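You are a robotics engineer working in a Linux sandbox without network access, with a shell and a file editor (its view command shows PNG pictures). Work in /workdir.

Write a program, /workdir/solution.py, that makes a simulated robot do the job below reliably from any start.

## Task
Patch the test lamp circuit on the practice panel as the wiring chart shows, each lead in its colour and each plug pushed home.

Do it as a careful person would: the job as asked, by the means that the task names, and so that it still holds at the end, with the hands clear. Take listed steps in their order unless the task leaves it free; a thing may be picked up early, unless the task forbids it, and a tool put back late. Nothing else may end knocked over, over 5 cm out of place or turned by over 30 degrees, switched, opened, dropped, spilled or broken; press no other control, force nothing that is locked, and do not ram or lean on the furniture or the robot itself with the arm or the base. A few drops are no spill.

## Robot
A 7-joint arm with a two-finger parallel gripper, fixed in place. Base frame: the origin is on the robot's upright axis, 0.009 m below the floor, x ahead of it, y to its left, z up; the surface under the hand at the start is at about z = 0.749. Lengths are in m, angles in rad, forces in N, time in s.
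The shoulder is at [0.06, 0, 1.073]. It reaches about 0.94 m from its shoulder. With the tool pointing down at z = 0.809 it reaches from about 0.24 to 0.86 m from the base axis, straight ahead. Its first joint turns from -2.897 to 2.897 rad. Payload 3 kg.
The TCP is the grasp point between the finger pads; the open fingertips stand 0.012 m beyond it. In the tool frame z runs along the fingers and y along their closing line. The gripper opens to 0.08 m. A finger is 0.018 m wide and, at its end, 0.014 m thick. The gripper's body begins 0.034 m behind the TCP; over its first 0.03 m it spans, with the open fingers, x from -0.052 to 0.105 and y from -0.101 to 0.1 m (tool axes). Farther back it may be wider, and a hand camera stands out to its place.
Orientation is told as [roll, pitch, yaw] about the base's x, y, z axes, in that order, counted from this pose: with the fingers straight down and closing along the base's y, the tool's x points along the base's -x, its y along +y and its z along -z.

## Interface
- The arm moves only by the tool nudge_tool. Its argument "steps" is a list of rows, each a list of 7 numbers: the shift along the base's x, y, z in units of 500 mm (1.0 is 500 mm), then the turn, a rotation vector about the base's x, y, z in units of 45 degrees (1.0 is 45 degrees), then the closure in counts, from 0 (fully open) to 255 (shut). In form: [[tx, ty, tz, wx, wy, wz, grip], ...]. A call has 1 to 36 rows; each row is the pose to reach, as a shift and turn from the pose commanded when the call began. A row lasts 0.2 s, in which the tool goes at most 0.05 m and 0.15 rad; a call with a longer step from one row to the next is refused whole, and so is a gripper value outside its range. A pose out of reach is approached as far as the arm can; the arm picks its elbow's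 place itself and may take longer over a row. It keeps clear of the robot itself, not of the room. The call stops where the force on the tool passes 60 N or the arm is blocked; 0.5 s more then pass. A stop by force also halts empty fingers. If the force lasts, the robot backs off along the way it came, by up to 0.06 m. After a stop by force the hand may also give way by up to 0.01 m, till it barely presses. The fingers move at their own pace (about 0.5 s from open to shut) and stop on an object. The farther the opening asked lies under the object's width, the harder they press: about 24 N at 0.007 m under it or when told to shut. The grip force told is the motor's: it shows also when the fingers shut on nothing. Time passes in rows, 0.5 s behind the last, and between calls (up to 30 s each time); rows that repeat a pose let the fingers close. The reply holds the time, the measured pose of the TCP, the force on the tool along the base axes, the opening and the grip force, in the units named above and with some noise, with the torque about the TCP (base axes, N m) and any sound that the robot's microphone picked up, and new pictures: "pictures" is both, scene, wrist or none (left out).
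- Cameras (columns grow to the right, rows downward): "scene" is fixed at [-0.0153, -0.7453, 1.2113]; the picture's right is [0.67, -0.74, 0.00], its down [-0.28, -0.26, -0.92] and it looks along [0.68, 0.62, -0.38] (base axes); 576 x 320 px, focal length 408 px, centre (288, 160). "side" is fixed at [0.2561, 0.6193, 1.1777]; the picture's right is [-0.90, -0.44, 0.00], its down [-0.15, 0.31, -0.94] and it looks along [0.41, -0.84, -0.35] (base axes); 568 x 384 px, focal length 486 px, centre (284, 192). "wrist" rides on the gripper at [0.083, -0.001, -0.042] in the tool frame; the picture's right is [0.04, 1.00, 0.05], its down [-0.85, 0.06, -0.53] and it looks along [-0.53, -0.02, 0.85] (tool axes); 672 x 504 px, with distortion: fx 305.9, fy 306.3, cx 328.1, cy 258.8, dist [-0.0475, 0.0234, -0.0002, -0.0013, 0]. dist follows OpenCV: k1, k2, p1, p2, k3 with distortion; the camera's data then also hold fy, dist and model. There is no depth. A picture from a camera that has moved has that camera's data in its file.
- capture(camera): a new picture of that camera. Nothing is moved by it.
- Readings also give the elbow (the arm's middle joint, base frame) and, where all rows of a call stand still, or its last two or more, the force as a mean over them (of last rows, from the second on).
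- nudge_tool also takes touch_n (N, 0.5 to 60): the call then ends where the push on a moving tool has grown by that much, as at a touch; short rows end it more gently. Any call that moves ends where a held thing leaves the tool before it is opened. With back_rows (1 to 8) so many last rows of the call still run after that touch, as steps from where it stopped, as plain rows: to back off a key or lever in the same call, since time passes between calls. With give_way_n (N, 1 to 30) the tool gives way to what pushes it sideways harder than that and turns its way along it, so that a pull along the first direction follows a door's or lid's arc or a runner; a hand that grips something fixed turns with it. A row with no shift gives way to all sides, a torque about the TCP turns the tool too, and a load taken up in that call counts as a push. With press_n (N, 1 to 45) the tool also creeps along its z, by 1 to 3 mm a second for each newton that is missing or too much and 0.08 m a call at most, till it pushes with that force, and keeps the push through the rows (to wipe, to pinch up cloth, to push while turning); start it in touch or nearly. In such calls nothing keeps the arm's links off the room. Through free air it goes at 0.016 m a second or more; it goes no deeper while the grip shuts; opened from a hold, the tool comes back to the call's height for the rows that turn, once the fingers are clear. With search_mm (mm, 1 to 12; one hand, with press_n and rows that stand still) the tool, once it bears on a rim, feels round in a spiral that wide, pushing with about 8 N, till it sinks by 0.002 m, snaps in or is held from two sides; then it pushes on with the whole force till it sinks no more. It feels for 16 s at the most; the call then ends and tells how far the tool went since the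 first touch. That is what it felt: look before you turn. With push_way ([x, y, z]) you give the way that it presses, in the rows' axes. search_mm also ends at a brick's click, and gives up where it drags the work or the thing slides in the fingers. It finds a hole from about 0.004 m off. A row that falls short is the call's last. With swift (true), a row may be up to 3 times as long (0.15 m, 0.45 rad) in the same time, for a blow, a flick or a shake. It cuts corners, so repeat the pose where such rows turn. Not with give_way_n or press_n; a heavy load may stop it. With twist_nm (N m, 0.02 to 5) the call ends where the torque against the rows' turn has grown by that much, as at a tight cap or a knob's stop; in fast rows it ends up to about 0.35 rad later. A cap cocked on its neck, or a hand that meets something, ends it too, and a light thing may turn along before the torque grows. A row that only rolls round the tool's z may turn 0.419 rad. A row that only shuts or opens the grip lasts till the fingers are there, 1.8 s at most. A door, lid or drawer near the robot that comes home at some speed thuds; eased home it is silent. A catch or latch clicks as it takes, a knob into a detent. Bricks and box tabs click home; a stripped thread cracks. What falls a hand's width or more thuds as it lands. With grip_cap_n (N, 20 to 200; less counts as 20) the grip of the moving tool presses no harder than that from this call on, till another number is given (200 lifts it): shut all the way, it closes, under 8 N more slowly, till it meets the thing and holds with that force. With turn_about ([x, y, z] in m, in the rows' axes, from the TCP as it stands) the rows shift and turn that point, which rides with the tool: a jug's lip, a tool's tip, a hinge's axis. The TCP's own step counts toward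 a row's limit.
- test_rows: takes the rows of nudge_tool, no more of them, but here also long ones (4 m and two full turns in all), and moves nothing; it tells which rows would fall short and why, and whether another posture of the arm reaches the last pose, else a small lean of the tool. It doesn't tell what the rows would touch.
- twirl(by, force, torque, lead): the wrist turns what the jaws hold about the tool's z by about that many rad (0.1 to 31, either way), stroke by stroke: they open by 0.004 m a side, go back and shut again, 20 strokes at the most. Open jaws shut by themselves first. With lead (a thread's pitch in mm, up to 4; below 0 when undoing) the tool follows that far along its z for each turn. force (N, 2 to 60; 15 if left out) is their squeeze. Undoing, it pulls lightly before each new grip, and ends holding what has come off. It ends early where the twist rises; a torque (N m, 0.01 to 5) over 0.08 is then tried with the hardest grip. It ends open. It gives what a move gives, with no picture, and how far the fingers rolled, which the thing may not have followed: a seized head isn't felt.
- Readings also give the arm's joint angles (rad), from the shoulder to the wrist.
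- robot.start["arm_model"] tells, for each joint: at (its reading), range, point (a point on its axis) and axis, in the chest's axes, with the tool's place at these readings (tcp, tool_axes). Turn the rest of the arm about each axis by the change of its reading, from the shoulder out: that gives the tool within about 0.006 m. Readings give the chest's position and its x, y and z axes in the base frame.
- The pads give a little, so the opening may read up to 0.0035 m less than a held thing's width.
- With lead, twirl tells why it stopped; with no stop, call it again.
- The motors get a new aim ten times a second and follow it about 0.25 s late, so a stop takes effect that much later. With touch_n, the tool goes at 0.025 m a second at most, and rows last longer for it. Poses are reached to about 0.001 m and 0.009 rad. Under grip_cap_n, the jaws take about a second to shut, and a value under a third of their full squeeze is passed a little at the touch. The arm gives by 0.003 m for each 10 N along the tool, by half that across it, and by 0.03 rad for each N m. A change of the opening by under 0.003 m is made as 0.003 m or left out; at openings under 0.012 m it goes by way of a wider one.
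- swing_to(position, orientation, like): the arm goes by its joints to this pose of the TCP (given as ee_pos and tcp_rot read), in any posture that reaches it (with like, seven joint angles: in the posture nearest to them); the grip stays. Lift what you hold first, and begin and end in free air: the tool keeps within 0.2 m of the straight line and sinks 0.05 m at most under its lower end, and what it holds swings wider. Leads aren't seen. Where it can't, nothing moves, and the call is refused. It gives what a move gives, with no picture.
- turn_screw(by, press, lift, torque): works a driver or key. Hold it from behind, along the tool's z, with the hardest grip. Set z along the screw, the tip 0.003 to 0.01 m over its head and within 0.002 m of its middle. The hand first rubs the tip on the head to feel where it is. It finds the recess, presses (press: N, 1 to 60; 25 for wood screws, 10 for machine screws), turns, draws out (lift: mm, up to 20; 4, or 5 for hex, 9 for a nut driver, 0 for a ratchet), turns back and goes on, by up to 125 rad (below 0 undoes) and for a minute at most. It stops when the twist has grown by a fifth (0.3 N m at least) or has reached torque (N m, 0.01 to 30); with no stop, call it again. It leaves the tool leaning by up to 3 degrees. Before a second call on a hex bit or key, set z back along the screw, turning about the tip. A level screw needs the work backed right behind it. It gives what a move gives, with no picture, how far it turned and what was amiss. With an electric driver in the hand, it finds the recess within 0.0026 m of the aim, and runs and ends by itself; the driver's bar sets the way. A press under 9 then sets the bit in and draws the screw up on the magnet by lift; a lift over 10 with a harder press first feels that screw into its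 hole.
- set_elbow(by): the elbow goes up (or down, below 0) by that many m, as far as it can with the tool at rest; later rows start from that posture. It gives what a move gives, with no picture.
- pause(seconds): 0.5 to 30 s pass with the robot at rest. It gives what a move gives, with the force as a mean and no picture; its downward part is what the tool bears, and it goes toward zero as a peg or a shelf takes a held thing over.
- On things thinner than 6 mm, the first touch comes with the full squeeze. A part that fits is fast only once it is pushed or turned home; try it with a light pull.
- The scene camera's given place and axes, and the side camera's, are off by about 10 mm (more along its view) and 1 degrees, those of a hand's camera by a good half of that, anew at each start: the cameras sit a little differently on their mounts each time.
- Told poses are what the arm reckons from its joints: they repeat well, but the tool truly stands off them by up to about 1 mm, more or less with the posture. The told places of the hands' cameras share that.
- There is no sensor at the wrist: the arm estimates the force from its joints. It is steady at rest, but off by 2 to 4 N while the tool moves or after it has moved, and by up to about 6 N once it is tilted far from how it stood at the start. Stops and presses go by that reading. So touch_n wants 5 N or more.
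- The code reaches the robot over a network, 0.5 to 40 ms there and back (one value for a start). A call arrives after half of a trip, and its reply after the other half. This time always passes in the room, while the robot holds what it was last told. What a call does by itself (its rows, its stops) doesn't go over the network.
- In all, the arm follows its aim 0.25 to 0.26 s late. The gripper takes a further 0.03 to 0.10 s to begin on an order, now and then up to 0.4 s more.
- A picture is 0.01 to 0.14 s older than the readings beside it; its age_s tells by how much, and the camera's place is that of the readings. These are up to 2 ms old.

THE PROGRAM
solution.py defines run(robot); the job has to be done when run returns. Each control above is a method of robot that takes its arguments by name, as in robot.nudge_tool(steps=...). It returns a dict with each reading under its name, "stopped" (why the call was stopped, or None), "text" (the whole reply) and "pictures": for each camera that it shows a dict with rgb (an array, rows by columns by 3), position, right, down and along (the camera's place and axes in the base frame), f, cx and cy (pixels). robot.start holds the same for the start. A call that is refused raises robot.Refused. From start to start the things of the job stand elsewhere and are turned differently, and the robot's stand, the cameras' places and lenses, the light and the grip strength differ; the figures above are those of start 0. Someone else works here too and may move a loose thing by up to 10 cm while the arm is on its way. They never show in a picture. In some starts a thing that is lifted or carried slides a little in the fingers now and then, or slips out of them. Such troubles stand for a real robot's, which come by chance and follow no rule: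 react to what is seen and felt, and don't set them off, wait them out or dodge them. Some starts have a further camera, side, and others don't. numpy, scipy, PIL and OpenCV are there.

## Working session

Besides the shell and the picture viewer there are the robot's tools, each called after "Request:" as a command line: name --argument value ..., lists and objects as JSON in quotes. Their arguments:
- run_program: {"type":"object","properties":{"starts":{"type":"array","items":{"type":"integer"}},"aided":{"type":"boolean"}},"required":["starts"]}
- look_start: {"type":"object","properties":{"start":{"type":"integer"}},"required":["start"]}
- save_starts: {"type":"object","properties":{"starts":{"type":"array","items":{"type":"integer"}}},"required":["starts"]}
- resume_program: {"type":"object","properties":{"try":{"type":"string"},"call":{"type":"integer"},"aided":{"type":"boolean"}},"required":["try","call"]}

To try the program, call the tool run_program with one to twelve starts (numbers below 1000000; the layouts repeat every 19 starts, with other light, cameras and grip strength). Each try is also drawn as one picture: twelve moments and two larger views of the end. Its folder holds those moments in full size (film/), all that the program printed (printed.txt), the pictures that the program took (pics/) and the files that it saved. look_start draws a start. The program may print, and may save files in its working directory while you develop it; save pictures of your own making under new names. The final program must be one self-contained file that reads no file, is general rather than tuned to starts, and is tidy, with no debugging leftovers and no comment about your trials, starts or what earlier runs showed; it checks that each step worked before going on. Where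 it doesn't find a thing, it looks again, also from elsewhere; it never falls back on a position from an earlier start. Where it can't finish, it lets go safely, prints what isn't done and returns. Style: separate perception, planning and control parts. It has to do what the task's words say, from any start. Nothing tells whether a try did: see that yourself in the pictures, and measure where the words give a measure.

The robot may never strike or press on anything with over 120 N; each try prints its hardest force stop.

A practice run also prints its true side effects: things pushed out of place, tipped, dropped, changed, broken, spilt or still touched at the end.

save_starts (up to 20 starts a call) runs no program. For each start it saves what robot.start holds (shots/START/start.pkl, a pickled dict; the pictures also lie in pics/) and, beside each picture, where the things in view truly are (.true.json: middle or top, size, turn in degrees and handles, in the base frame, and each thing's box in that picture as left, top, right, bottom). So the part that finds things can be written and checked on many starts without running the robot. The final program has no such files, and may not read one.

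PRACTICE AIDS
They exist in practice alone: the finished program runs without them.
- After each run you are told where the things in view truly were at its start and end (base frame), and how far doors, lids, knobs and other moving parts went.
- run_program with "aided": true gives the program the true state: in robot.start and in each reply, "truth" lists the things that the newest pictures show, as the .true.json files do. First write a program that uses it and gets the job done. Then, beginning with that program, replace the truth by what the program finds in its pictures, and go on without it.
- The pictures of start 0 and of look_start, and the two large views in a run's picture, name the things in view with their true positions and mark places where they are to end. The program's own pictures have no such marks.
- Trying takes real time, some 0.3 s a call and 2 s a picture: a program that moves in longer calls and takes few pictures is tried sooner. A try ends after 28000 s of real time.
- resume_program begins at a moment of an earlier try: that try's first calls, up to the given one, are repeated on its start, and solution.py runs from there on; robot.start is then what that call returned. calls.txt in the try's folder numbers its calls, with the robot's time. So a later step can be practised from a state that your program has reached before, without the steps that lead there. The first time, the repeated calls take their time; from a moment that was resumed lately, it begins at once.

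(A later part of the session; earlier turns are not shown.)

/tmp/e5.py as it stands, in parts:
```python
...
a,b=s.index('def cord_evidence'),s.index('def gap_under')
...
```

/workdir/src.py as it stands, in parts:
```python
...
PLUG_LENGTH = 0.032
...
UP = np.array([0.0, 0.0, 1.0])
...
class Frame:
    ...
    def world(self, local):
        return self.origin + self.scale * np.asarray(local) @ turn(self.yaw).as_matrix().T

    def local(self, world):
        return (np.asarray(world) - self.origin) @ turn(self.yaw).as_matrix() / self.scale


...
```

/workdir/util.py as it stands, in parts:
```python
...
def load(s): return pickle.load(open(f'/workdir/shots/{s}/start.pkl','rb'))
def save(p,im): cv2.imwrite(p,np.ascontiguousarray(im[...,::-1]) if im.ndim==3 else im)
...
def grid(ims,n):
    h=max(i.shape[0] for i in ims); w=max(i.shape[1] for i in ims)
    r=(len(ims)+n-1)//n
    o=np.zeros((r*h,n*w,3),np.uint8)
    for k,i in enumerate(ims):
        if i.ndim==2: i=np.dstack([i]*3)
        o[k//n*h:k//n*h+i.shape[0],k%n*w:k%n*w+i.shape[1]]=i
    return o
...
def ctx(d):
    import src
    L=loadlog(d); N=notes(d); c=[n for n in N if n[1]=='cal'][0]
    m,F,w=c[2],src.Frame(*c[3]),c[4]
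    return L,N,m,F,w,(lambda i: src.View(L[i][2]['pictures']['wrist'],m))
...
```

```bash
cd /workdir && cat parts/p5_job.py
```

```text
class Surveyor:
    """Takes the hand camera to viewpoints, and to further ones where a thing is not found."""

    OVERVIEW = ((0.0, 0.0, 0.17), 0.0, 0.4)

    def __init__(self, arm):
        self.arm = arm
        self.mount, self.panel, self.marks, self.white = np.zeros(6), None, None, None

    @property
    def view(self):
        return View(self.arm.picture, self.mount)

    def look(self, place, yaw=0.0, pitch=0.0):
        self.arm.travel([self.panel.world(place)], turn(self.panel.yaw + yaw, pitch), look=True)
        return self.view

    def upright(self, place):
        return Barrel(self.panel.world(place), UP, self.panel.scale)

    def colour_of(self, barrel):
        return colour_name(barrel.paint(self.view) / self.white)

    def glimpses(self):
        """Rough frames of the panel, from the start picture and from a row of lookouts."""
        yield find_panel(self.view)
        for reach, bearing in itertools.product((0.5, 0.58), (0.0, 0.5, -0.5, 1.0, -1.0)):
            self.arm.travel([turn(bearing).apply([reach, 0.0, 1.1])], turn(bearing), look=True)
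            yield find_panel(self.view)

    def survey_panel(self):
        viewpoints = (self.OVERVIEW, ((0.02, 0.04, 0.13), 0.7), ((0.0, 0.0, 0.08), 0.0),
                      ((0.02, -0.04, 0.13), -0.7), ((-0.04, 0.0, 0.2), 0.0, -0.2))
        for rough in filter(None, self.glimpses()):
            self.panel, pictures = rough, []
            for viewpoint in viewpoints:
                self.look(*viewpoint)
                pictures.append(self.arm.picture)
            fitted = calibrate(pictures, rough.origin)
            if fitted:
                self.mount, self.panel = fitted
                overview = View(pictures[0], self.mount)
                whites = paper_white(overview, self.panel.world(SOCKETS), np.eye(3)[:2])
                self.white = np.median(whites, axis=0)
                self.marks = print_marks(overview, self.panel)
                DEBUG('cal', self.mount, self.panel, self.white)
                return
        raise Trouble("the panel was not found")

    def follow_panel(self):
        """See in the newest picture whether the panel has moved; False if it does not show."""
        found = track_panel(self.view, self.panel, self.marks)
        DEBUG('follow', found)
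        if found and abs(found.world(SOCKETS) - self.panel.world(SOCKETS)).max() > 0.001:
            self.panel = found
        return found is not None

    def refind_panel(self):
        for viewpoint in (self.OVERVIEW, ((-0.04, 0.06, 0.25), 0.0, 0.2),
                          ((0.0, -0.06, 0.25), 0.0, 0.4)):
            self.look(*viewpoint)
            if self.follow_panel():
                return
        raise Trouble("the panel was not found again")

    def survey_chart(self):
        for viewpoint in (((0.04, 0.0, 0.24), 0.0, -0.44), ((0.0, 0.0, 0.24), 0.0, -0.6),
                          ((0.02, 0.06, 0.26), -0.2, -0.4), ((0.02, -0.06, 0.2), 0.2, -0.6)):
            links = read_chart(self.look(*viewpoint), self.panel)
            DEBUG('chart', links)
            if links:
                return links
            self.follow_panel()
        raise Trouble("the chart could not be read")

    def survey_rack(self, holes):
        """The holes of one rack, and the leads that stand in neighbouring pairs of them."""
        colours, shifts = [None] * len(holes), []
        for offset in ((0.04, 0.05, 0.12), (0.04, -0.05, 0.12), (0.06, 0, 0.15), (0.02, 0, 0.12)):
            view = self.look(holes.mean(0) + offset)
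            barrels = [fit_upright(view, self.upright(hole), self.white) for hole in holes]
            seen = {k: barrel for k, barrel in enumerate(barrels) if barrel}
            if len(seen) <= len(holes) / 2:
                self.refind_panel()
                continue
            for k, barrel in seen.items():
                colours[k] = self.colour_of(barrel)
                shifts.append(self.panel.local(barrel.foot) - holes[k])
            DEBUG('rack', list(colours))
            if all(colours) and colours[::2] == colours[1::2]:
                break
        if shifts:
            holes = holes + np.median(shifts, axis=0)
        leads = [tuple(Plug(colours[k] or colours[k + 1], hole) for hole in holes[k:k + 2])
                 for k in range(0, len(holes), 2) if any(colours[k:k + 2])]
        return list(holes), leads

    def locate(self, plug):
        """The plug as it stands or leans in its hole, or None."""
        self.arm.travel([self.panel.world(over(plug.place))], turn(self.panel.yaw + 0.5), rest=0)
        for yaws in ((0.5, -0.5), (-0.15, 0.85)):
            views = [self.look(plug.place + UP * 0.072, yaw) for yaw in yaws]
            barrel = fit_leaning(views, self.upright(plug.place), self.white)
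            DEBUG('locate', barrel, barrel and self.colour_of(barrel))
            if barrel and self.colour_of(barrel) == plug.colour:
                plug.paint = barrel.paint(self.view)
                return barrel
        return None

    def search(self, plug, around, standing):
        """The plug as it lies loose near the given place, or None."""
        def spot(views, middle, reach, apart):
            places = self.panel.world(resting_places(middle, reach, standing))
            return spot_barrels(views, places, plug.paint, self.white, self.panel.scale, apart)

        self.arm.set_opening(0.08)
        wide = [self.look((0.01, around[1] + y, 0.15), 0.0, 0.25) for y in (0.06, 0.0, -0.06)]
        for guess in spot(wide, (0.0, around[1]), 0.2, 0.03):
            middle = self.panel.local(guess.along(0.5))
            close = [self.look(middle + UP * 0.09, yaw) for yaw in (1.3, 0.65, 0.0, -0.65, -1.3)]
            DEBUG('close', guess, plug.paint, standing)
            guesses = list(spot(close, middle, 0.025, 0.005))
            open_views = [view for view in close if guesses and likeness(guesses[0].paint(view), plug.paint, self.white) > 0.5]
            barrel = len(open_views) > 1 and fit_loose(open_views, guesses, self.white)
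            if barrel:
                return barrel
        return None

    def find_hole(self, place):
        """The middle of the socket or rack hole that the hand is above."""
        radius = (RING_RADIUS if on_panel(place) else HOLE_RADIUS) * self.panel.scale
        found = fit_disc(self.view, self.panel.world(place), radius)
        for yaw in (0.4, -0.4):
            if found is None:
                self.follow_panel()
                found = fit_disc(self.look(over(place), yaw), self.panel.world(place), radius)
        DEBUG('hole', None if found is None else (found - self.panel.world(place)) * 1e3)
        if found is None and not self.follow_panel():
            raise Trouble("the hole was not found")
        return place if found is None else self.panel.local(found)

    def measure_hold(self, held, doubted):
        """How the plug sits in the fingers now; when in doubt, see it against other backdrops."""
        arm, here = self.arm, self.arm.aim
        views = [self.view.relative_to(arm.position, arm.attitude)]
        if not doubted and still_held(views[0], held, self.white):
            return held
        for shift in ((-0.035, 0.0, 0.0), (0.0, 0.0, -0.015)):
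            arm.travel([here + turn(self.panel.yaw).apply(shift)], look=True)
            views.append(self.view.relative_to(arm.position, arm.attitude))
        slid = fit_slid(views, held, self.white)
        DEBUG('slid', held, slid)
        return slid or held

    def looks_home(self, plug):
        """Whether the newest picture shows the plug, in its colour, right down on its socket."""
        seated = self.upright(plug.place)
        gap = gap_under(self.view, seated, self.white)
        DEBUG('gap', plug.colour, gap and gap * 1e3)
        right_down = gap is not None and abs(gap) < HOME_TOLERANCE
        return right_down and self.colour_of(seated) == plug.colour


class Patcher:
    """Carries plugs from the racks to the sockets and pushes them home."""

    def __init__(self, robot):
        self.arm = Arm(robot)
        self.surveyor = Surveyor(self.arm)
        self.links, self.holes, self.leads = [], [], []
        self.held, self.hold_doubted = None, False

    @property
    def panel(self):
        return self.surveyor.panel

    @property
    def plugs(self):
        return [plug for lead in self.leads for plug in lead]

    def mate(self, plug):
        return self.plugs[self.plugs.index(plug) ^ 1]

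    def rise(self):
        place = self.panel.local(self.arm.aim)
        above = over(place, max(place[2], CARRY_HEIGHT))
        self.arm.move([self.panel.world(above)], pace=0.03, look=True)

    def let_go(self):
        self.arm.grip(APPROACH_OPENING)
        self.held, self.hold_doubted = None, False
        self.rise()

    def gripping(self):
        return 0.6 < self.arm.opening / (2 * PLUG_RADIUS * self.panel.scale) < 1.1

    def check_grip(self):
        if not self.gripping():
            raise Trouble("the plug is not between the fingers")

    def pick(self, barrel):
        """Take a standing plug by its top, leaning with it, and draw it out of its hole."""
        arm, lean = self.arm, turn(-self.panel.yaw).apply(barrel.axis)
        attitude = turn(self.panel.yaw, np.arctan2(lean[0], lean[2]))
        back, pin = attitude.apply(UP), barrel.along(-0.25)
        squared = Barrel(pin + back * np.linalg.norm(barrel.foot - pin), back, barrel.scale)
        between = (barrel.grip_point + squared.grip_point) / 2
        arm.set_opening(APPROACH_OPENING + np.linalg.norm(barrel.grip_point - squared.grip_point))
        arm.settle(between + back * 0.022, attitude)
        arm.travel([between], pace=0.012)
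        DEBUG('at grip', (arm.position - between) * 1e3, arm.force)
        if np.linalg.norm(arm.position - between) > 0.003:
            raise Trouble("the fingers met something on the way to the plug")
        arm.set_opening(0.0)
        arm.travel([squared.grip_point], rest=3)
        self.check_grip()
        self.held = squared.relative_to(arm.position, arm.attitude)
        self.held.foot[1] = self.held.axis[1] = 0.0
        arm.travel([arm.aim + back * 0.025], pace=0.012, rest=0)

    def pick_up(self, plug):
        """Find a plug that has fallen, and lift it crosswise by its top end."""
        arm, mate = self.arm, self.mate(plug)
        standing = np.array([other.place for other in self.plugs if other is not plug])
        barrel = (self.surveyor.search(plug, (plug.place + mate.place) / 2, standing)
                  or self.surveyor.search(plug, mate.place / 2, standing)
                  or self.surveyor.search(plug, plug.place, standing))
        if barrel is None:
            raise Trouble("the plug was not found")
        grasp = plan_grasp(self.panel, barrel, standing)
        DEBUG('lying', barrel, grasp is not None)
        if grasp is None:
            raise Trouble("there is no room for the fingers where the plug lies")
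        position, attitude, opening = grasp
        arm.set_opening(opening)
        arm.travel([position + UP * 0.09], attitude)
        arm.settle(position + UP * 0.02, attitude)
        arm.move([position], pace=0.005, touch_n=9, look=True)
        DEBUG('at lying', (arm.position - position) * 1e3, arm.force, arm.reading['stopped'])
        if np.linalg.norm(arm.position - position) > 0.003:
            raise Trouble("the fingers met something on the way to the plug")
        arm.grip(0.0)
        self.check_grip()
        lying = barrel.relative_to(arm.position, arm.attitude)
        axis = unit(lying.axis * [1, 0, 1])
        top = lying.along(1.0) * [1, 0, 1]
        self.held = Barrel(top, -axis, barrel.scale).flipped()
        self.rise()

    def set_upright(self, plug):
        """Swing a plug that is held crosswise into line with the fingers."""
        arm = self.arm
        poses, righted = plan_righting(self.panel, self.held, np.sign(plug.place[1]))
        position, attitude = poses[0]
        arm.travel([self.panel.world(over(self.panel.local(position), 0.11))], attitude, pace=0.02)
        arm.travel([position], pace=0.02, look=True)
        for k in range(0, len(poses), 5):
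            ran = arm.send(poses[k:k + 5] + [poses[k:k + 5][-1]] * 2, pictures="wrist")
            DEBUG('swing', arm.force, (arm.position - arm.aim) * 1e3, arm.opening)
            if not ran:
                raise Trouble("the plug could not be set upright")
        self.held, self.hold_doubted = righted, True
        self.rise()
        self.surveyor.follow_panel()

    def take(self, plug):
        barrel = self.surveyor.locate(plug)
        if barrel:
            self.pick(barrel)
        else:
            self.pick_up(plug)
            self.set_upright(plug)

    def carry(self, plug, goal):
        """Take the held plug to above the goal; if the cord catches, go back the same way."""
        arm, here = self.arm, self.panel.local(self.arm.aim)
        way = self.panel.world(plan_carry(here, goal, self.mate(plug), self.plugs))
        arm.travel(way, turn(self.panel.yaw), pace=0.03, look=True)
        DEBUG('carried', arm.force)
        if np.linalg.norm(arm.force) > SNAG_PULL:
            arm.travel(way[::-1], pace=0.03)
            raise Trouble("the cord was caught")

    def enter(self, hole, reach):
        """Put the held plug upright into the hole and push it down; gives the gap that is left."""
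        arm, pin = self.arm, PIN_LENGTH * self.panel.scale
        attitude = turn(self.panel.yaw, -self.held.pitch)
        seat = self.panel.world(hole) - attitude.apply(self.held.foot)

        def started():
            return arm.position[2] < seat[2] + pin - PIN_POINT

        arm.settle(seat + UP * (pin + 0.004), attitude)
        arm.lower_to(seat[2] + pin - 0.007)
        DEBUG('enter', (arm.position - seat) * 1e3, arm.force)
        if not started():
            arm.feel_for_hole(reach)
            DEBUG('felt', (arm.position - seat) * 1e3, arm.force)
        if not started():
            arm.push_down(seat, (FIRM_PUSH,))
        if started() and on_panel(hole):
            arm.lower_to(seat[2] + 0.003)
            arm.push_down(seat, (24, 33, 42))
        elif started():
            arm.lower_to(seat[2] - 0.001)
        return arm.position[2] - seat[2]

    def insert(self, goal):
        """Get the held plug's pin into the hole at the goal; gives the hole's true place."""
        for reach in (0.003, 0.005):
            self.check_grip()
            hole = self.surveyor.find_hole(goal)
            self.held = self.surveyor.measure_hold(self.held, self.hold_doubted)
            if self.enter(hole, reach) < PIN_LENGTH / 2:
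                self.check_grip()
                return hole
            self.hold_doubted = True
            self.rise()
        raise Trouble("the pin did not find its hole")

    def press_top(self, plug):
        """Push the plug home with the tips of the shut fingers; True if its top ends low enough."""
        arm, snaps = self.arm, self.arm.snaps
        seat = self.surveyor.upright(plug.place).along(1.0) + UP * FINGER_REACH
        arm.set_opening(0.0)
        arm.travel([self.panel.world(over(plug.place))], turn(self.panel.yaw))
        arm.settle(seat + UP * 0.012, turn(self.panel.yaw))
        arm.lower_to(seat[2] + 0.003)
        arm.push_down(seat, (22, 33, 43, 53))
        gap = arm.position[2] - seat[2]
        DEBUG('top', gap * 1e3, arm.snaps > snaps)
        self.rise()
        return arm.snaps > snaps or abs(gap) < HOME_TOLERANCE

    def transfer(self, plug, goal):
        """Take the plug to a rack hole and stand it there, or to a socket and push it home."""
        snaps = self.arm.snaps
        if self.held is None:
            self.take(plug)
        self.carry(plug, goal)
        plug.place = self.insert(goal)
        self.let_go()
        if on_panel(goal):
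            snapped = self.arm.snaps > snaps
            plug.home = (snapped and self.surveyor.looks_home(plug)) or self.press_top(plug)
        elif not self.surveyor.locate(plug):
            raise Trouble("the plug does not stand in the rack")

    def set_down(self):
        """Give up a held plug gently: lower it till it bears on something, then open."""
        if self.held and self.gripping():
            self.arm.move([self.arm.aim - UP * 0.15], pace=0.005, touch_n=7)
        self.let_go()

    def persist(self, plug, goal, tries=3):
        """Transfer the plug; after a trouble, back off, look again and go on from there."""
        for _ in range(tries):
            try:
                return self.transfer(plug, goal)
            except Trouble as trouble:
                print(f"With a {plug.colour} plug: {trouble}.")
            if self.held and self.gripping():
                self.rise()
            else:
                self.let_go()
                self.surveyor.refind_panel()
        self.set_down()
        raise Trouble(f"gave up on a {plug.colour} lead")

    def patch(self, lead, sockets):
        free = [hole for hole in self.holes
                if all(np.linalg.norm(hole - plug.place) > 0.01 for plug in self.plugs)]
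        for plug, goal in plan_moves(lead, sockets, free):
            DEBUG('PLUG', plug.colour, np.linalg.norm(SOCKETS - goal, axis=1).argmin() if on_panel(goal) else 'P')
            self.persist(plug, goal)

    def inspect(self):
        """Look at each seated plug once more, and press those that are not plainly home."""
        self.arm.set_opening(0.08)
        self.surveyor.refind_panel()
        doubtful = [plug for plug in self.plugs if on_panel(plug.place)]
        for y in (0.09, 0.0, -0.09):
            self.surveyor.look((-0.03, y, 0.11))
            doubtful = [plug for plug in doubtful if not (
                plug.home and abs(plug.place[1] - y) < 0.05 and self.surveyor.looks_home(plug))]
        for plug in doubtful:
            plug.home = self.press_top(plug)

    def work(self):
        self.surveyor.survey_panel()
        self.links = self.surveyor.survey_chart()
        for rack in RACK_HOLES:
            holes, leads = self.surveyor.survey_rack(rack)
            self.holes += holes
            self.leads += leads
        if not self.leads:
            raise Trouble("no leads were found")
        for lead, sockets in assign_leads(self.links, self.leads):
            try:
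                self.patch(lead, sockets)
            except Trouble as trouble:
                print(f"Going on without it: {trouble}.")
        self.inspect()

    def withdraw(self):
        if self.panel:
            self.set_down()
            self.arm.set_opening(0.08)
            clear = self.panel.world((0.02, 0.0, 0.18))
            self.arm.move([clear], turn(self.panel.yaw, 0.3), look=True)

    def report(self):
        missing = open_links(self.links, self.leads)
        for colour, first, second in missing:
            print(f"Not done: {colour} lead from {SOCKET_NAMES[first]} to {SOCKET_NAMES[second]}.")
        if not self.links:
            print("Not done: no lead is patched.")
        elif not missing:
            print("All leads are patched and home.")


def run(robot):
    patcher = Patcher(robot)
    try:
        patcher.work()
    except (Trouble, robot.Refused) as trouble:
        print(f"Stopped: {trouble}.")
    patcher.withdraw()
    patcher.report()
```

```bash
cd /workdir && cat harness.py && echo ------- && cat inj3.py && echo ------- && cat lg.py && echo ------ && cat rec.py && echo ----- && cat marg.py && ls runs | tail -25 && ls v | head -50
```

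```text
_run = run
def run(robot):
    import pickle, inspect, dataclasses
    log, notes = [], []
    def pack(name, kw, r):
        r = dict(r); r['pictures'] = {k: {**v, 'rgb': cv2.imencode('.jpg', v['rgb'], [1, 97, cv2.IMWRITE_JPEG_SAMPLING_FACTOR, cv2.IMWRITE_JPEG_SAMPLING_FACTOR_444])[1]} for k, v in r.get('pictures', {}).items()}
        where = [f.function for f in inspect.stack(0)[2:9] if f.function not in ('send', 'move', 'run', '<module>', 'travel')]
        log.append((name, kw, r, where))
    class Proxy:
        start = {k: v for k, v in robot.start.items() if k != 'truth'}; Refused = robot.Refused
        def __getattr__(self, name):
            def call(**kw):
                r = getattr(robot, name)(**kw); pack(name, kw, r)
                return {k: v for k, v in r.items() if k != 'truth'}
            return call
    import builtins
    globals()['print'] = lambda *a, **k: builtins.print(f'[{len(log)-1}]', *a, **k)
    globals()['DEBUG'] = lambda *a: notes.append((len(log) - 1,) + tuple(dataclasses.astuple(x) if dataclasses.is_dataclass(x) else x for x in a))
    np.set_printoptions(precision=4, suppress=True, linewidth=200)
    pack('start', {}, robot.start)
    try:
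        _run(Proxy())
    finally:
        pickle.dump(log, open('log.pkl', 'wb')); pickle.dump(notes, open('notes.pkl', 'wb'))
-------

_carry = Patcher.carry
class Stop(Exception): pass
SEEN = []
def carry(self, plug, goal):
    key = (id(plug), tuple(goal))
    if key in SEEN: return _carry(self, plug, goal)
    SEEN.append(key)
    rng = np.random.default_rng(int(abs(self.arm.robot.start['pictures']['scene']['position'][0]) * 1e5) + 1000 * len(SEEN))
    if rng.random() > RATE: return _carry(self, plug, goal)
    way = np.vstack([self.arm.aim, self.panel.world(plan_carry(plug.place, goal, self.mate(plug), self.plugs))])
    t = np.r_[0, np.cumsum(np.linalg.norm(np.diff(way, axis=0), axis=1))]
    far = rng.uniform(0.01, 0.09) if rng.random() < 0.75 else rng.uniform(0.09, t[-1])
    end = [np.interp(far, t, c) for c in way.T]
    self.arm.travel(np.vstack([way[t < far], end]), turn(self.panel.yaw), pace=0.03)
    self.arm.grip(0.03)
    print('drop', len(SEEN) - 1, round(far, 2), plug.colour)
    DEBUG('drop', plug.colour, self.panel.local(end), self.mate(plug).place, [(p.colour, p.place) for p in self.plugs if p is not plug], plug.paint)
    raise Trouble('injected')
Patcher.carry = carry
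_persist = Patcher.persist
def persist(self, plug, goal):
    try: _persist(self, plug, goal)
    except Trouble: raise Stop
Patcher.persist = persist
_whole = run
RATE = 0.4
def run(robot):
    try: _whole(robot)
    except Stop: pass
-------
from util import *
from src import *
import sys
np.set_printoptions(precision=1,suppress=True,linewidth=200)
L,N,m,F,w,V=ctx('runs/'+sys.argv[1])
for i in range(int(sys.argv[2]),min(int(sys.argv[3])+1,len(L))):
    r=L[i][2]; print(i,*L[i][3][:2],len(L[i][1].get('steps',[])),(F.local(r['ee_pos'])*1e3).round(),np.degrees(r['tcp_rot']).round(),np.array(r['contact_force']).round(),r['gripper_width'],np.array(r['joint angles']) if len(sys.argv)>4 else '',str(r['stopped'] or '')[:90])
------
from util import *
from src import *
import sys
np.set_printoptions(precision=0,suppress=True,linewidth=200)
ims=[]
for d in sys.argv[1:]:
    L,N,m,F,w,V=ctx('runs/'+d); B=turn(F.yaw).inv(); print(d); opts=[]; lo=[]; sw=[]
    for n in N:
        if n[1]!='swing' and sw: print('   swing',n[0],*sw); sw=[]
        if n[1]=='drop': print(' drop',n[0],n[2],n[3]*1e3)
        if n[1]=='loose': lo.append((max(n[3]),n[4]))
        if n[1]=='option': opts.append(n[2:])
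        if n[1]=='lying':
            b=Barrel(*n[2]); print('   lying',n[0],F.local(b.along(.5))*1e3,B.apply(b.axis)*10,'share',lo[-1][0],'pin',*lo[-1][1],'grasp',*(np.round(min(opts)[1:],3) if opts else '-')); opts=[]
            v=V(n[0]-2); im=crop(v,b.along(.5),[b],f'{d[9:]}:{n[0]}',h=58,wd=58,k=2); cc=np.clip(v.project(b.along(.5)).astype(int),-50,[720,550])
            cv2.circle(im,tuple(((v.project(b.tip)-cc+58.5)*2).astype(int).tolist()),4,(255,0,255),1); ims.append(im)
        if n[1]=='at lying': print('   at',n[0],n[2],n[3],str(n[4])[:40])
        if n[1]=='swing': sw.append(B.apply(n[2]))
        if n[1]=='slid': print('   slid',n[0],n[3] and (round(np.degrees(Barrel(*n[3]).pitch)),(Barrel(*n[3]).tip-Barrel(*n[2]).tip)*1e3))
        if n[1]=='top': print('   top',n[0],round(n[2],1),n[3])
    for i,l in enumerate(L):
        if 'limit' in str(l[2].get('stopped')): print('   STOP',i,l[3][:2],F.local(l[2]['ee_pos'])*1e3,np.degrees(l[2]['tcp_rot']))
if ims: save('v/a.png',grid(ims[:32],8))
-----
from util import *
from src import *
import sys,collections
np.set_printoptions(precision=1,suppress=True,linewidth=220)
D=collections.defaultdict(list); ims=[]
for d in sys.argv[1:]:
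    L,N,m,F,w,V=ctx('runs/'+d); B=turn(F.yaw).inv(); k=-1; ev=[]; G=[]
    for n in N:
        if n[1]=='PLUG': k+=1; cur=n[3]
        if n[1]=='locate' and n[2]:
            b=Barrel(*n[2]); D['lift',k].append((F.local(b.foot)[2]+.023)*1e3); D['lean',k].append(np.degrees(np.arccos(b.axis[2])))
        if n[1]=='held': D['held',k].append(np.linalg.norm(Barrel(*n[3]).tip-Barrel(*n[2]).tip)*1e3); D['miss%',k].append(100-100*n[4])
        if n[1]=='carried': D['Fcarry',k].append(np.linalg.norm(n[2]))
        if n[1]=='at grip': D['griperr',k].append(np.linalg.norm(n[2]))
        if n[1]=='hole' and n[2] is not None: D['hole',k].append(np.linalg.norm(n[2]))
        if n[1] in('hole','locate','chart') and n[2] is None: ev.append(f'NO{n[1]}@{n[0]}')
        if n[1]=='enter': D['enter',k].append(n[2][2]-16*F.scale)
        if n[1]=='felt': ev.append(f'felt{cur}:{n[2][2]:.0f}')
        if n[1]=='slid': ev.append(f'SLID{cur}@{n[0]}:'+(f'{np.degrees(Barrel(*n[3]).pitch):.0f}deg{(Barrel(*n[3]).along(.5)-Barrel(*n[2]).along(.5))*1e3}' if n[3] else 'None'))
        if n[1]=='top': ev.append(f'T@{n[0]}:{n[2]:.1f}'+'S'*n[3])
        if n[1]=='follow': ev.append('follow'+(f'{abs(Frame(*n[2]).world(SOCKETS)-F.world(SOCKETS)).max()*1e3:.1f}' if n[2] else 'None')); G=[]
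        if n[1]=='gap': G.append(np.nan if n[3] is None else n[3])
        if n[1]=='push': D['push',k].append(n[3][2])
    print(d,'snaps',sum('heard: snap' in l[2]['text'] for l in L),*ev,np.array(G))
    ims.append(cv2.resize(V(max(i for i in range(len(L)) if L[i][2]['pictures'])).rgb[60:],None,fx=.7,fy=.7,interpolation=cv2.INTER_AREA))
for key in sorted({k[0] for k in D}): print(key.ljust(8),np.array([max(D[key,k]) for k in range(13) if D[key,k]]))
save('v/a.png',grid(ims,4))
014_start207
014_start208
014_start209
014_start210
014_start211
015_start212
015_start213
015_start214
015_start215
015_start216
015_start217
015_start218
015_start219
015_start220
015_start221
015_start222
015_start223
016_start35
016_start36
016_start37
016_start38
016_start39
016_start40
016_start41
016_start42
S.pkl
a.png
b.png
c.png
cal0.pkl
cal1.pkl
cal10.pkl
cal11.pkl
cal12.pkl
cal13.pkl
cal14.pkl
cal15.pkl
cal16.pkl
cal17.pkl
cal18.pkl
cal2.pkl
cal3.pkl
cal4.pkl
cal5.pkl
cal6.pkl
cal7.pkl
cal8.pkl
cal9.pkl
f1.png
f2.png
holds.pkl
old_g.txt
old_l.txt
parts_009
parts_013
s0_scene.png
s0_side.png
s0_wrist.png
scenes.png
slidfits.pkl
solution_009.py
solution_014.py
wrists.png
wrists2.png
```

```bash
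cd /workdir && cp -r parts v/parts_016 && cp v/solution_014.py solution.py && cat util.py && cat > t30.py <<'EOF'
from util import *
from src import *
import sys
np.set_printoptions(precision=2,suppress=True,linewidth=200)
for d in sys.argv[1:]:
    L,N,m,F,w,V=ctx('runs/'+d); print(d, F.origin, F.yaw)
    stops=[i for i,l in enumerate(L) if 'limit' in str(l[2].get('stopped'))]
    s=stops[0]
    for i in range(s-14,s+1):
        r=L[i][2]; print(i,*L[i][3][:2],len(L[i][1].get('steps',[])),(F.local(r['ee_pos'])*1e3).round(),np.degrees(r['tcp_rot']).round(),np.array(r['contact_force']).round(),'elb',np.array(r['elbow']),np.array(r['joint angles']).round(1))
    print(L[s][2]['text'][:900])
EOF
python3 t30.py 016_start38; python3 - <<'EOF'
import pickle,numpy as np
L=pickle.load(open('/workdir/runs/016_start41/log.pkl','rb'))
print(L[0][2]['arm_model'])
for i,l in enumerate(L):
    t=l[2].get('text','')
    if 'short' in t: print(i,l[3],l[2]['stopped'],[x for x in t.splitlines() if 'short' in x]); 
print(L[5][2].keys())
EOF
```

```text
import pickle, numpy as np, cv2
def load(s): return pickle.load(open(f'/workdir/shots/{s}/start.pkl','rb'))
def save(p,im): cv2.imwrite(p,np.ascontiguousarray(im[...,::-1]) if im.ndim==3 else im)
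def up(im,k): return cv2.resize(im,None,fx=k,fy=k,interpolation=cv2.INTER_CUBIC)
def grid(ims,n):
    h=max(i.shape[0] for i in ims); w=max(i.shape[1] for i in ims)
    r=(len(ims)+n-1)//n
    o=np.zeros((r*h,n*w,3),np.uint8)
    for k,i in enumerate(ims):
        if i.ndim==2: i=np.dstack([i]*3)
        o[k//n*h:k//n*h+i.shape[0],k%n*w:k%n*w+i.shape[1]]=i
    return o
def loadlog(d):
    L=pickle.load(open(d+'/log.pkl','rb'))
    class Lazy(dict):
        def __getitem__(s,k):
            v=dict.__getitem__(s,k)
            return cv2.imdecode(v,1) if k=='rgb' else v
    for n,kw,r,w in L: r['pictures']={k:Lazy(v) for k,v in r['pictures'].items()}
    return L
def notes(d): return pickle.load(open(d+'/notes.pkl','rb'))
def ctx(d):
    import src
    L=loadlog(d); N=notes(d); c=[n for n in N if n[1]=='cal'][0]
    m,F,w=c[2],src.Frame(*c[3]),c[4]
    return L,N,m,F,w,(lambda i: src.View(L[i][2]['pictures']['wrist'],m))
def crop(v,p,barrels=(),text='',h=60,wd=50,k=2,gam=.7):
    c=v.project(p).astype(int); c=np.clip(c,-50,[720,550]); P=300
    im=up(np.pad(v.rgb,((P,P),(P,P),(0,0)))[c[1]+P-h:c[1]+P+h,c[0]+P-wd:c[0]+P+wd],k)
    im=(255*(im/255)**gam).astype(np.uint8)
    for b,col in zip(barrels,((0,255,0),(255,0,255),(0,255,255))):
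        if b is not None:
            for u in b.outline(v)[0]: cv2.circle(im,tuple(((u-c+[wd,h]+.5)*k-.5).round().astype(int).tolist()),1,col,-1)
    cv2.putText(im,text,(2,12),0,.4,(0,0,0),3);cv2.putText(im,text,(2,12),0,.4,(255,255,255)); return im
016_start38 [ 0.64 -0.17  0.81] -0.14744226062881258
28 look search 5 [  10. -227.  150.] [ 0. 14. -8.] [ 2. -1.  0.] elb [ 0.31 -0.09  1.26] [-0.2  0.7 -0.6  1.4  0.3  1.4 -0.6]
29 look search 5 [  10. -287.  150.] [ 0. 14. -8.] [ 1. -0.  1.] elb [ 0.32 -0.12  1.23] [-0.3  0.8 -0.6  1.2  0.3  1.4 -0.7]
30 look search 13 [ -33. -145.   96.] [ 0.  0. 66.] [ 2. -1.  1.] elb [ 0.25 -0.07  1.33] [-0.2  0.4 -0.3  2.   0.2  0.8 -1.8]
31 look search 8 [ -32. -144.   96.] [ 0.  0. 29.] [-1. -1.  1.] elb [ 0.26 -0.06  1.33] [-0.1  0.4 -0.4  2.   0.3  0.8 -1.2]
32 look search 8 [ -32. -145.   97.] [ 0.  0. -8.] [1. 1. 1.] elb [ 0.26 -0.05  1.33] [-0.   0.5 -0.5  2.   0.3  0.8 -0.6]
33 look search 8 [ -32. -145.   96.] [ -0.   0. -45.] [ 0. -0.  1.] elb [ 0.27 -0.03  1.32] [ 0.1  0.5 -0.6  2.   0.4  0.8  0. ]
34 look search 8 [ -32. -145.   96.] [  0.   0. -83.] [1. 0. 1.] elb [ 0.28 -0.02  1.32] [ 0.2  0.5 -0.8  2.   0.5  0.8  0.6]
35 pick_up take 18 [ -21. -136.  105.] [ 0.  0. 44.] [ 1. -0.  1.] elb [ 0.25 -0.06  1.33] [-0.1  0.4 -0.4  2.   0.2  0.8 -1.4]
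36 settle pick_up 7 [ -22. -136.   33.] [ 0.  0. 44.] [ 0. -1.  2.] elb [ 0.29 -0.07  1.3 ] [-0.2  0.6 -0.4  2.   0.3  0.7 -1.5]
37 settle pick_up 4 [ -21. -136.   33.] [ 0. -0. 44.] [ 0. -1.  2.] elb [ 0.29 -0.07  1.3 ] [-0.2  0.6 -0.4  2.   0.3  0.7 -1.5]
38 pick_up take 8 [ -21. -137.   13.] [ 0. -0. 44.] [ 1. -0.  2.] elb [ 0.29 -0.07  1.29] [-0.2  0.6 -0.3  2.   0.3  0.6 -1.5]
39 grip pick_up 1 [ -21. -137.   13.] [ 0. -0. 44.] [ 1. -0.  2.] elb [ 0.29 -0.07  1.29] [-0.2  0.6 -0.3  2.   0.3  0.6 -1.5]
40 rise pick_up 6 [ -21. -136.   92.] [ 0. -0. 44.] [ 1. -1.  0.] elb [ 0.26 -0.06  1.32] [-0.1  0.4 -0.4  2.   0.2  0.8 -1.4]
41 set_upright take 21 [   0. -205.  109.] [ -0. -40. -98.] [1. 1. 0.] elb [0.35 0.11 1.18] [ 0.6  1.1 -1.2  1.9  0.6  0.6  1. ]
42 set_upright take 8 [  -1. -206.   34.] [ -0. -40. -98.] [1. 0. 1.] elb [0.36 0.1  1.15] [ 0.6  1.2 -1.1  1.9  0.7  0.5  1. ]
clock: 94.3
ee_pos: [0.606, -0.3689, 0.8392]
tcp_rot: [-0.002, -0.698, -1.717]
contact_force: [1.4, 0.5, 1.4]
torque: [0.14, -0.01, 0.12]
gripper_width: 0.0114
grip_force: 68.0
joint angles: [0.552, 1.218, -1.112, 1.908, 0.66, 0.511, 1.025]
elbow: [0.3619, 0.099, 1.1481]
joints allow a turn about the tool's z of: [1.222, -5.76]
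chest position: [-0.0001, 0.0001, 1.0728]
chest axes: [[1.0, 0.0, 0.0001], [0.0, 1.0, -0.0001], [-0.0001, 0.0001, 1.0]]
stops so far: 1, the hardest at 68 N
stopped in row 7: the force on the tool passed its limit at 68 N (the readings are from after the stop); the commanded pose is now the measured one
{'at': [1.13813, -0.27751, 0.00925, 2.39686, 0.00367, 1.02241, 1.14651], 'range': [[-2.86234, 2.86234], [-1.72788, 1.72788], [-2.86234, 2.86234], [0.10472, 3.03687], [-2.86234, 2.86234], [-0.57596, 3.12414], [-3.64774, 2.07694]], 'point': [[0.06, 0.0, 0.0], [0.06, 0.0, 0.0], [0.0237, -0.0786, 0.3039], [0.0563, -0.0062, 0.3265], [0.209, 0.3315, 0.1967], [0.209, 0.3315, 0.1967], [0.2453, 0.4117, 0.0897]], 'axis': [[0.0, 0.0, 1.0], [-0.9078, 0.4194, 0.0], [-0.1149, -0.2487, 0.9618], [-0.9115, 0.4113, -0.0025], [0.3521, 0.7772, -0.5214], [-0.9107, 0.413, 0.0006], [-0.0006, 0.0002, -1.0]], 'slides': [False, False, False, False, False, False, False], 'tcp': [0.2452, 0.4117, -0.0103], 'tool_axes': [[-1.0, 0.0015, 0.0006], [0.0015, 1.0, 0.0002], [-0.0006, 0.0002, -1.0]]}
59 ['pick_up', 'take', 'transfer', 'persist'] None ['out of reach, approached as far as the arm can: row 15 (row 15: joint 7 at its end (1 is at the shoulder); short by 0.0 m and 0.105 rad)']
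61 ['settle', 'pick_up', 'take', 'transfer'] None ['out of reach, approached as far as the arm can: row 2 (row 2: joint 7 at its end (1 is at the shoulder); short by 0.001 m and 0.175 rad)']
62 ['settle', 'pick_up', 'take', 'transfer'] None ['out of reach, approached as far as the arm can: row 1 (row 1: joint 7 at its end (1 is at the shoulder); short by 0.0 m and 0.07 rad)']
65 ['rise', 'let_go', 'persist', 'persist', 'patch'] None ['out of reach, approached as far as the arm can: row 3 (row 3: joint 7 at its end (1 is at the shoulder); short by 0.006 m and 0.0 rad)']
66 ['look', 'refind_panel', 'persist', 'persist'] None ['out of reach, approached as far as the arm can: row 1 (row 1: joint 7 at its end (1 is at the shoulder); short by 0.006 m and 0.07 rad)']
dict_keys(['stopped', 'text', 'clock', 'ee_pos', 'tcp_rot', 'contact_force', 'mean force', 'torque', 'gripper_width', 'grip_force', 'joint angles', 'elbow', "joints allow a turn about the tool's z of", 'chest position', 'chest axes', 'truth', 'pictures'])
```

```bash
cd /workdir && python3 - <<'EOF'
from util import *
from src import *
np.set_printoptions(precision=3,suppress=True,linewidth=200)
L,N,m,F,w,V=ctx('runs/016_start38')
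print(np.array(L[42][1]['steps'])[:,:3]*500)
print([l[3][:1] for l in L[42:52]])
ims=[V(42).rgb]
L,N,m,F,w,V=ctx('runs/016_start39')
for i,l in enumerate(L):
    if 'set_upright' in l[3]:
        r=l[2]; print(i,(F.local(r['ee_pos'])*1e3).round(),np.degrees(r['tcp_rot']).round(),np.array(r['contact_force']).round(),np.array(r['elbow']),r['grip_force'])
        if len(ims)<2 and r['pictures']: ims.append(V(i).rgb)
save('v/a.png',grid(ims,2))
EOF
ls runs/016_start38 runs/016_start38/film
```

```text
[[  0.      0.     -8.437]
 [  0.      0.    -25.312]
 [  0.      0.    -42.187]
 [  0.     -0.    -59.062]
 [  0.     -0.    -75.937]
 [  0.     -0.    -84.374]
 [  0.     -0.    -84.374]
 [  0.     -0.    -84.374]]
[['set_upright'], ['rise'], ['carry'], ['measure_hold'], ['measure_hold'], ['settle'], ['rise'], ['set_down'], ['grip'], ['rise']]
107 [   1. -201.  110.] [ -0.  40. 103.] [-2. -2.  2.] [0.292 0.037 1.3  ] 44.6
108 [   1. -202.   27.] [ -0.  40. 104.] [ 0. -1.  2.] [0.325 0.044 1.258] 44.2
109 [   0. -190.   27.] [ -0.  41. 104.] [-0. -3.  3.] [0.323 0.048 1.26 ] 44.9
110 [  -1. -185.   35.] [  0.  41. 104.] [ 3. -9.  2.] [0.319 0.051 1.266] 45.0
111 [  -0. -169.   40.] [ -0.  41. 104.] [ 3. -5.  1.] [0.314 0.055 1.27 ] 45.3
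112 [   1. -160.   42.] [ -0.  33. 104.] [ 2. -3. -0.] [0.311 0.039 1.278] 44.9
113 [   1. -162.   42.] [ -0.  15. 104.] [-0. -2. -0.] [ 0.309 -0.011  1.284] 44.8
114 [   1. -165.   43.] [ -0.   0. 104.] [-0.  0.  0.] [ 0.308 -0.05   1.279] 45.3
115 [   1. -164.   91.] [ -0.  -0. 104.] [ 1.  1. -1.] [ 0.29  -0.047  1.3  ] 45.1
runs/016_start38:
calls.txt
film
film.png
log.pkl
notes.pkl
pics
printed.txt
solution.py

runs/016_start38/film:
00_0s.png
01_12s.png
02_17s.png
03_30s.png
04_42s.png
05_48s.png
06_59s.png
07_66s.png
08_80s.png
09_93s.png
10_100s.png
11_116s.png
```

View /workdir/v/a.png

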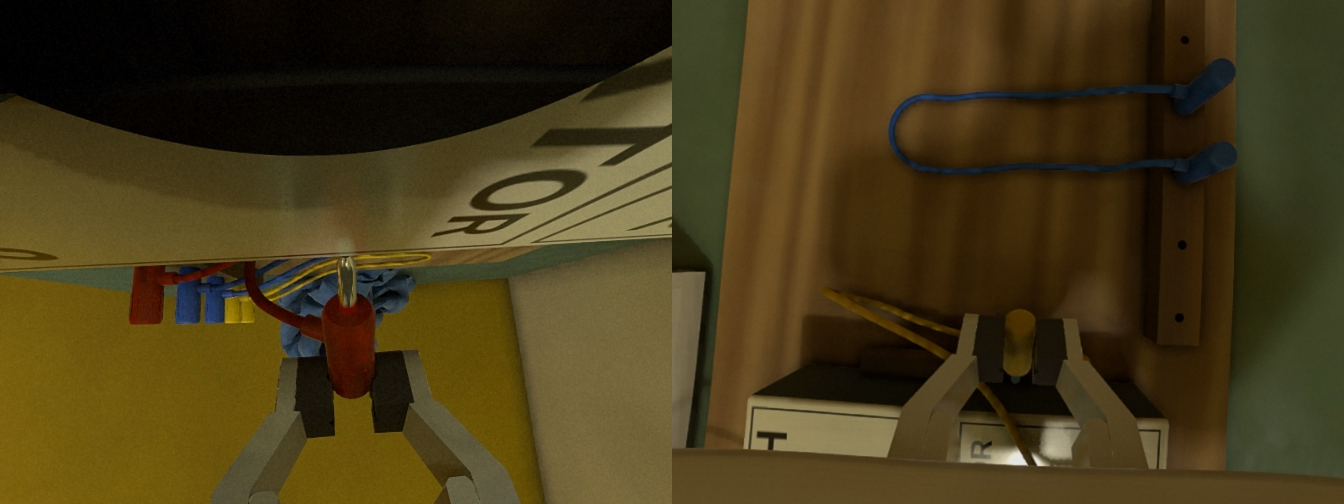

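```bash
cd /workdir && python3 rec.py 016_start35 016_start36 016_start37 016_start38 016_start39 016_start40 016_start41 016_start42
```

```text
016_start35
 drop 52 yellow [ -85. -392.   92.]
   lying 68 [ -66. -377.  -12.] [3. 4. 9.] share 0.67 pin 0.12 0.08 grasp 0.427 -0.6 -0.0 0.008
   at 73 [-1. -0. -0.] [-1. -0.  1.] None
   swing 84 [ 1. -5.  7.] [ 0. -0.  3.] [ 0. -5.  2.] [-1. -6.  2.] [-0. -6. -1.] [-0. -6. -0.]
   slid 87 (26, array([-15.,  -1.,   6.]))
   slid 99 (40, array([-17.,  -1.,  14.]))
   top 119 -16.8 False
016_start36
 drop 17 red [ -89. -209.   57.]
   lying 95 [ -79. -240.   -7.] [ 3. -8.  5.] share 0.7 pin -0.01 1.69 grasp -
016_start37
 drop 17 red [ 45. -29.  92.]
   lying 33 [ 21. -17.   6.] [-10.   1.   0.] share 0.89 pin 1.36 -0.15 grasp -0.12 0.0 -0.0 0.006
   at 36 [-1.  0.  8.] [-0.  1.  2.] stopped in row 6: the force on the tool 
   lying 52 [ 21. -17.   6.] [-10.   1.   0.] share 0.92 pin 1.25 -0.23 grasp -0.122 0.0 -0.0 0.006
   at 57 [-0. -0.  7.] [-0.  1.  2.] stopped in row 6: the force on the tool 
016_start38
 drop 18 red [ -46. -151.   92.]
   lying 34 [ -31. -141.    7.] [9. 5. 0.] share 0.9 pin 1.12 -0.03 grasp 0.918 0.45 -0.0 0.006
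   at 38 [ 0. -0. -0.] [ 1. -0.  2.] None
   slid 46 (92, array([-7., -0.,  2.]))
   STOP 42 ['set_upright', 'take'] [  -1. -206.   34.] [ -0. -40. -98.]
   STOP 47 ['settle', 'enter'] [ 41. -24.  70.] [ -0. -65.  -9.]
016_start39
 drop 54 yellow [ -88. -408.   48.]
 drop 83 yellow [ -78. -350.   92.]
   lying 99 [ -34. -305.  -33.] [-9.  4.  0.] share 0.89 pin 1.17 -0.09 grasp -0.393 0.0 -0.0 0.004
   at 104 [ 1. -1.  1.] [-1.  1.  3.] None
   swing 115 [-1. -3.  3.] [ 1. -9.  2.] [ 2. -5.  1.] [ 1. -3. -0.] [-0. -2. -1.] [-1.  0. -1.]
   slid 118 (0, array([-1.,  0., -4.]))
   top 135 0.5 False
 drop 180 red [-88. 327.  71.]
   lying 196 [-61. 282. -34.] [-4.  9.  0.] share 0.69 pin -0.02 -0.03 grasp -
   lying 212 [-61. 283. -33.] [ 4. -9. -0.] share 0.71 pin 0.01 0.09 grasp -
   STOP 134 ['push_down', 'press_top'] [  49. -133.   46.] [-0. -1. 14.]
016_start40
 drop 34 red [ -88. -247.   56.]
   lying 50 [ -49. -239.  -34.] [ 4. -9. -0.] share 0.95 pin -0.08 1.64 grasp 1.508 -0.45 0.45 0.004
   at 55 [ 0. -0.  1.] [ 1. -1.  0.] None
   swing 66 [ 0. -3. -1.] [ 1. -1. -1.] [ 1. -1. -1.] [ 1. -0. -1.] [ 0.  0. -1.] [ 1. -0. -0.]
   slid 69 None
   top 85 -18.7 False
 drop 115 black [ 29. 169.  92.]
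016_start41
 drop 42 red [ -88. -248.   88.]
   lying 58 [ -38. -249.  -34.] [ 5. -9. -0.] share 0.88 pin -0.07 1.81 grasp 2.054 0.0 0.15 0.004
   at 63 [-0.  1. 11.] [-1.  0.  1.] stopped in row 4: the force on the tool 
   STOP 69 ['look', 'locate'] [-123. -506.  -42.] [   0.   30. -127.]
016_start42
 drop 36 red [ -88. -248.   50.]
   lying 52 [ -30. -180.  -21.] [-6.  6.  6.] share 0.7 pin 0.46 0.12 grasp -
   lying 68 [ -30. -180.  -21.] [-6.  6.  6.] share 0.64 pin 0.47 0.12 grasp -
```

View /workdir/v/a.png

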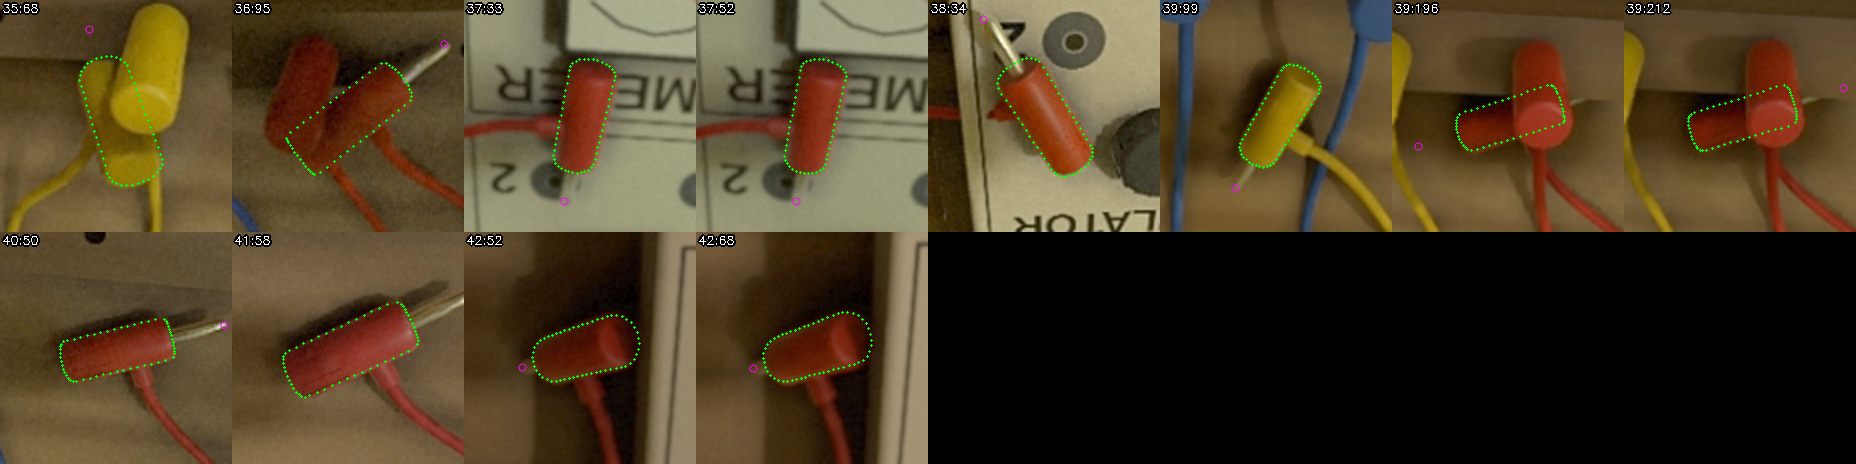

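```bash
cd /workdir && python3 - <<'EOF'
import pickle,glob,numpy as np
J=[]
for d in sorted(glob.glob('runs/01[345]_*/log.pkl')):
    L=pickle.load(open(d,'rb'))
    for i,l in enumerate(L):
        t=l[2].get('text','')
        if 'out of reach' in t: print(d,i,l[3],[x for x in t.splitlines() if 'reach' in x])
    j=np.array([l[2]['joint angles'] for l in L if 'pick' in l[3] or 'enter' in l[3]]); J.append((j[:,6].min(),j[:,6].max()))
print(np.round(J,2).T)
from util import *
from src import *
np.set_printoptions(precision=1,suppress=True,linewidth=200)
ims=[]
for d,i in (('016_start41',63),('016_start37',36)):
    L,N,m,F,w,V=ctx('runs/'+d)
    r=L[i][2]; A=Rotation.from_euler('xyz',r['tcp_rot']); P=np.array(r['ee_pos'])
    st=[n for n in N if n[1]=='drop'][0][5]
    print(d,F.local(P)*1e3,r['torque'],r['contact_force'],r['text'].splitlines()[-2:])
    for c,p in st:
        q=A.inv().apply(F.world(p+UP*PLUG_LENGTH)-P)*1e3
        if np.linalg.norm(q)<125: print('  ',c,q)
    ims.append(V(i).rgb)
save('v/a.png',grid(ims,2))
EOF
```

```text
[[-1.07 -1.03 -1.07 -0.87 -1.09 -0.87 -1.02 -0.8  -1.19 -1.27 -1.09 -0.99
  -0.71 -1.06 -0.86 -1.09 -1.3  -1.12 -0.98 -1.15 -0.98 -1.02 -1.25 -1.14]
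 [ 0.41  0.44  0.42  0.57  0.31  0.57  0.53  0.79  0.37  0.22  0.33  0.7
   0.77  0.52  0.71  0.49  0.28  0.5   0.58  0.31  0.65  0.64  0.19  0.41]]
016_start41 [ -33.8 -256.8  -12.3] [0.16, -0.07, 0.0] [-0.8, 0.1, 0.7] ['chest axes: [[1.0, 0.0, 0.0], [0.0, 1.0, 0.0], [0.0, 0.0, 1.0]]', "stopped in row 4: the force on the tool changed by as much as was asked; the commanded pose now lies on the row's line, as far along as the tool got"]
   blue [46.5 36.1 23.7]
   blue [42.8 74.  21.1]
   yellow [ 39.1 111.9  18.4]
016_start37 [  9.2 -15.5  20.5] [-0.09, 0.13, 0.01] [-0.2, 0.8, 2.4] ['chest axes: [[1.0, 0.0, 0.0001], [0.0, 1.0, 0.0], [-0.0001, 0.0, 1.0]]', "stopped in row 6: the force on the tool changed by as much as was asked; the commanded pose now lies on the row's line, as far along as the tool got"]
```

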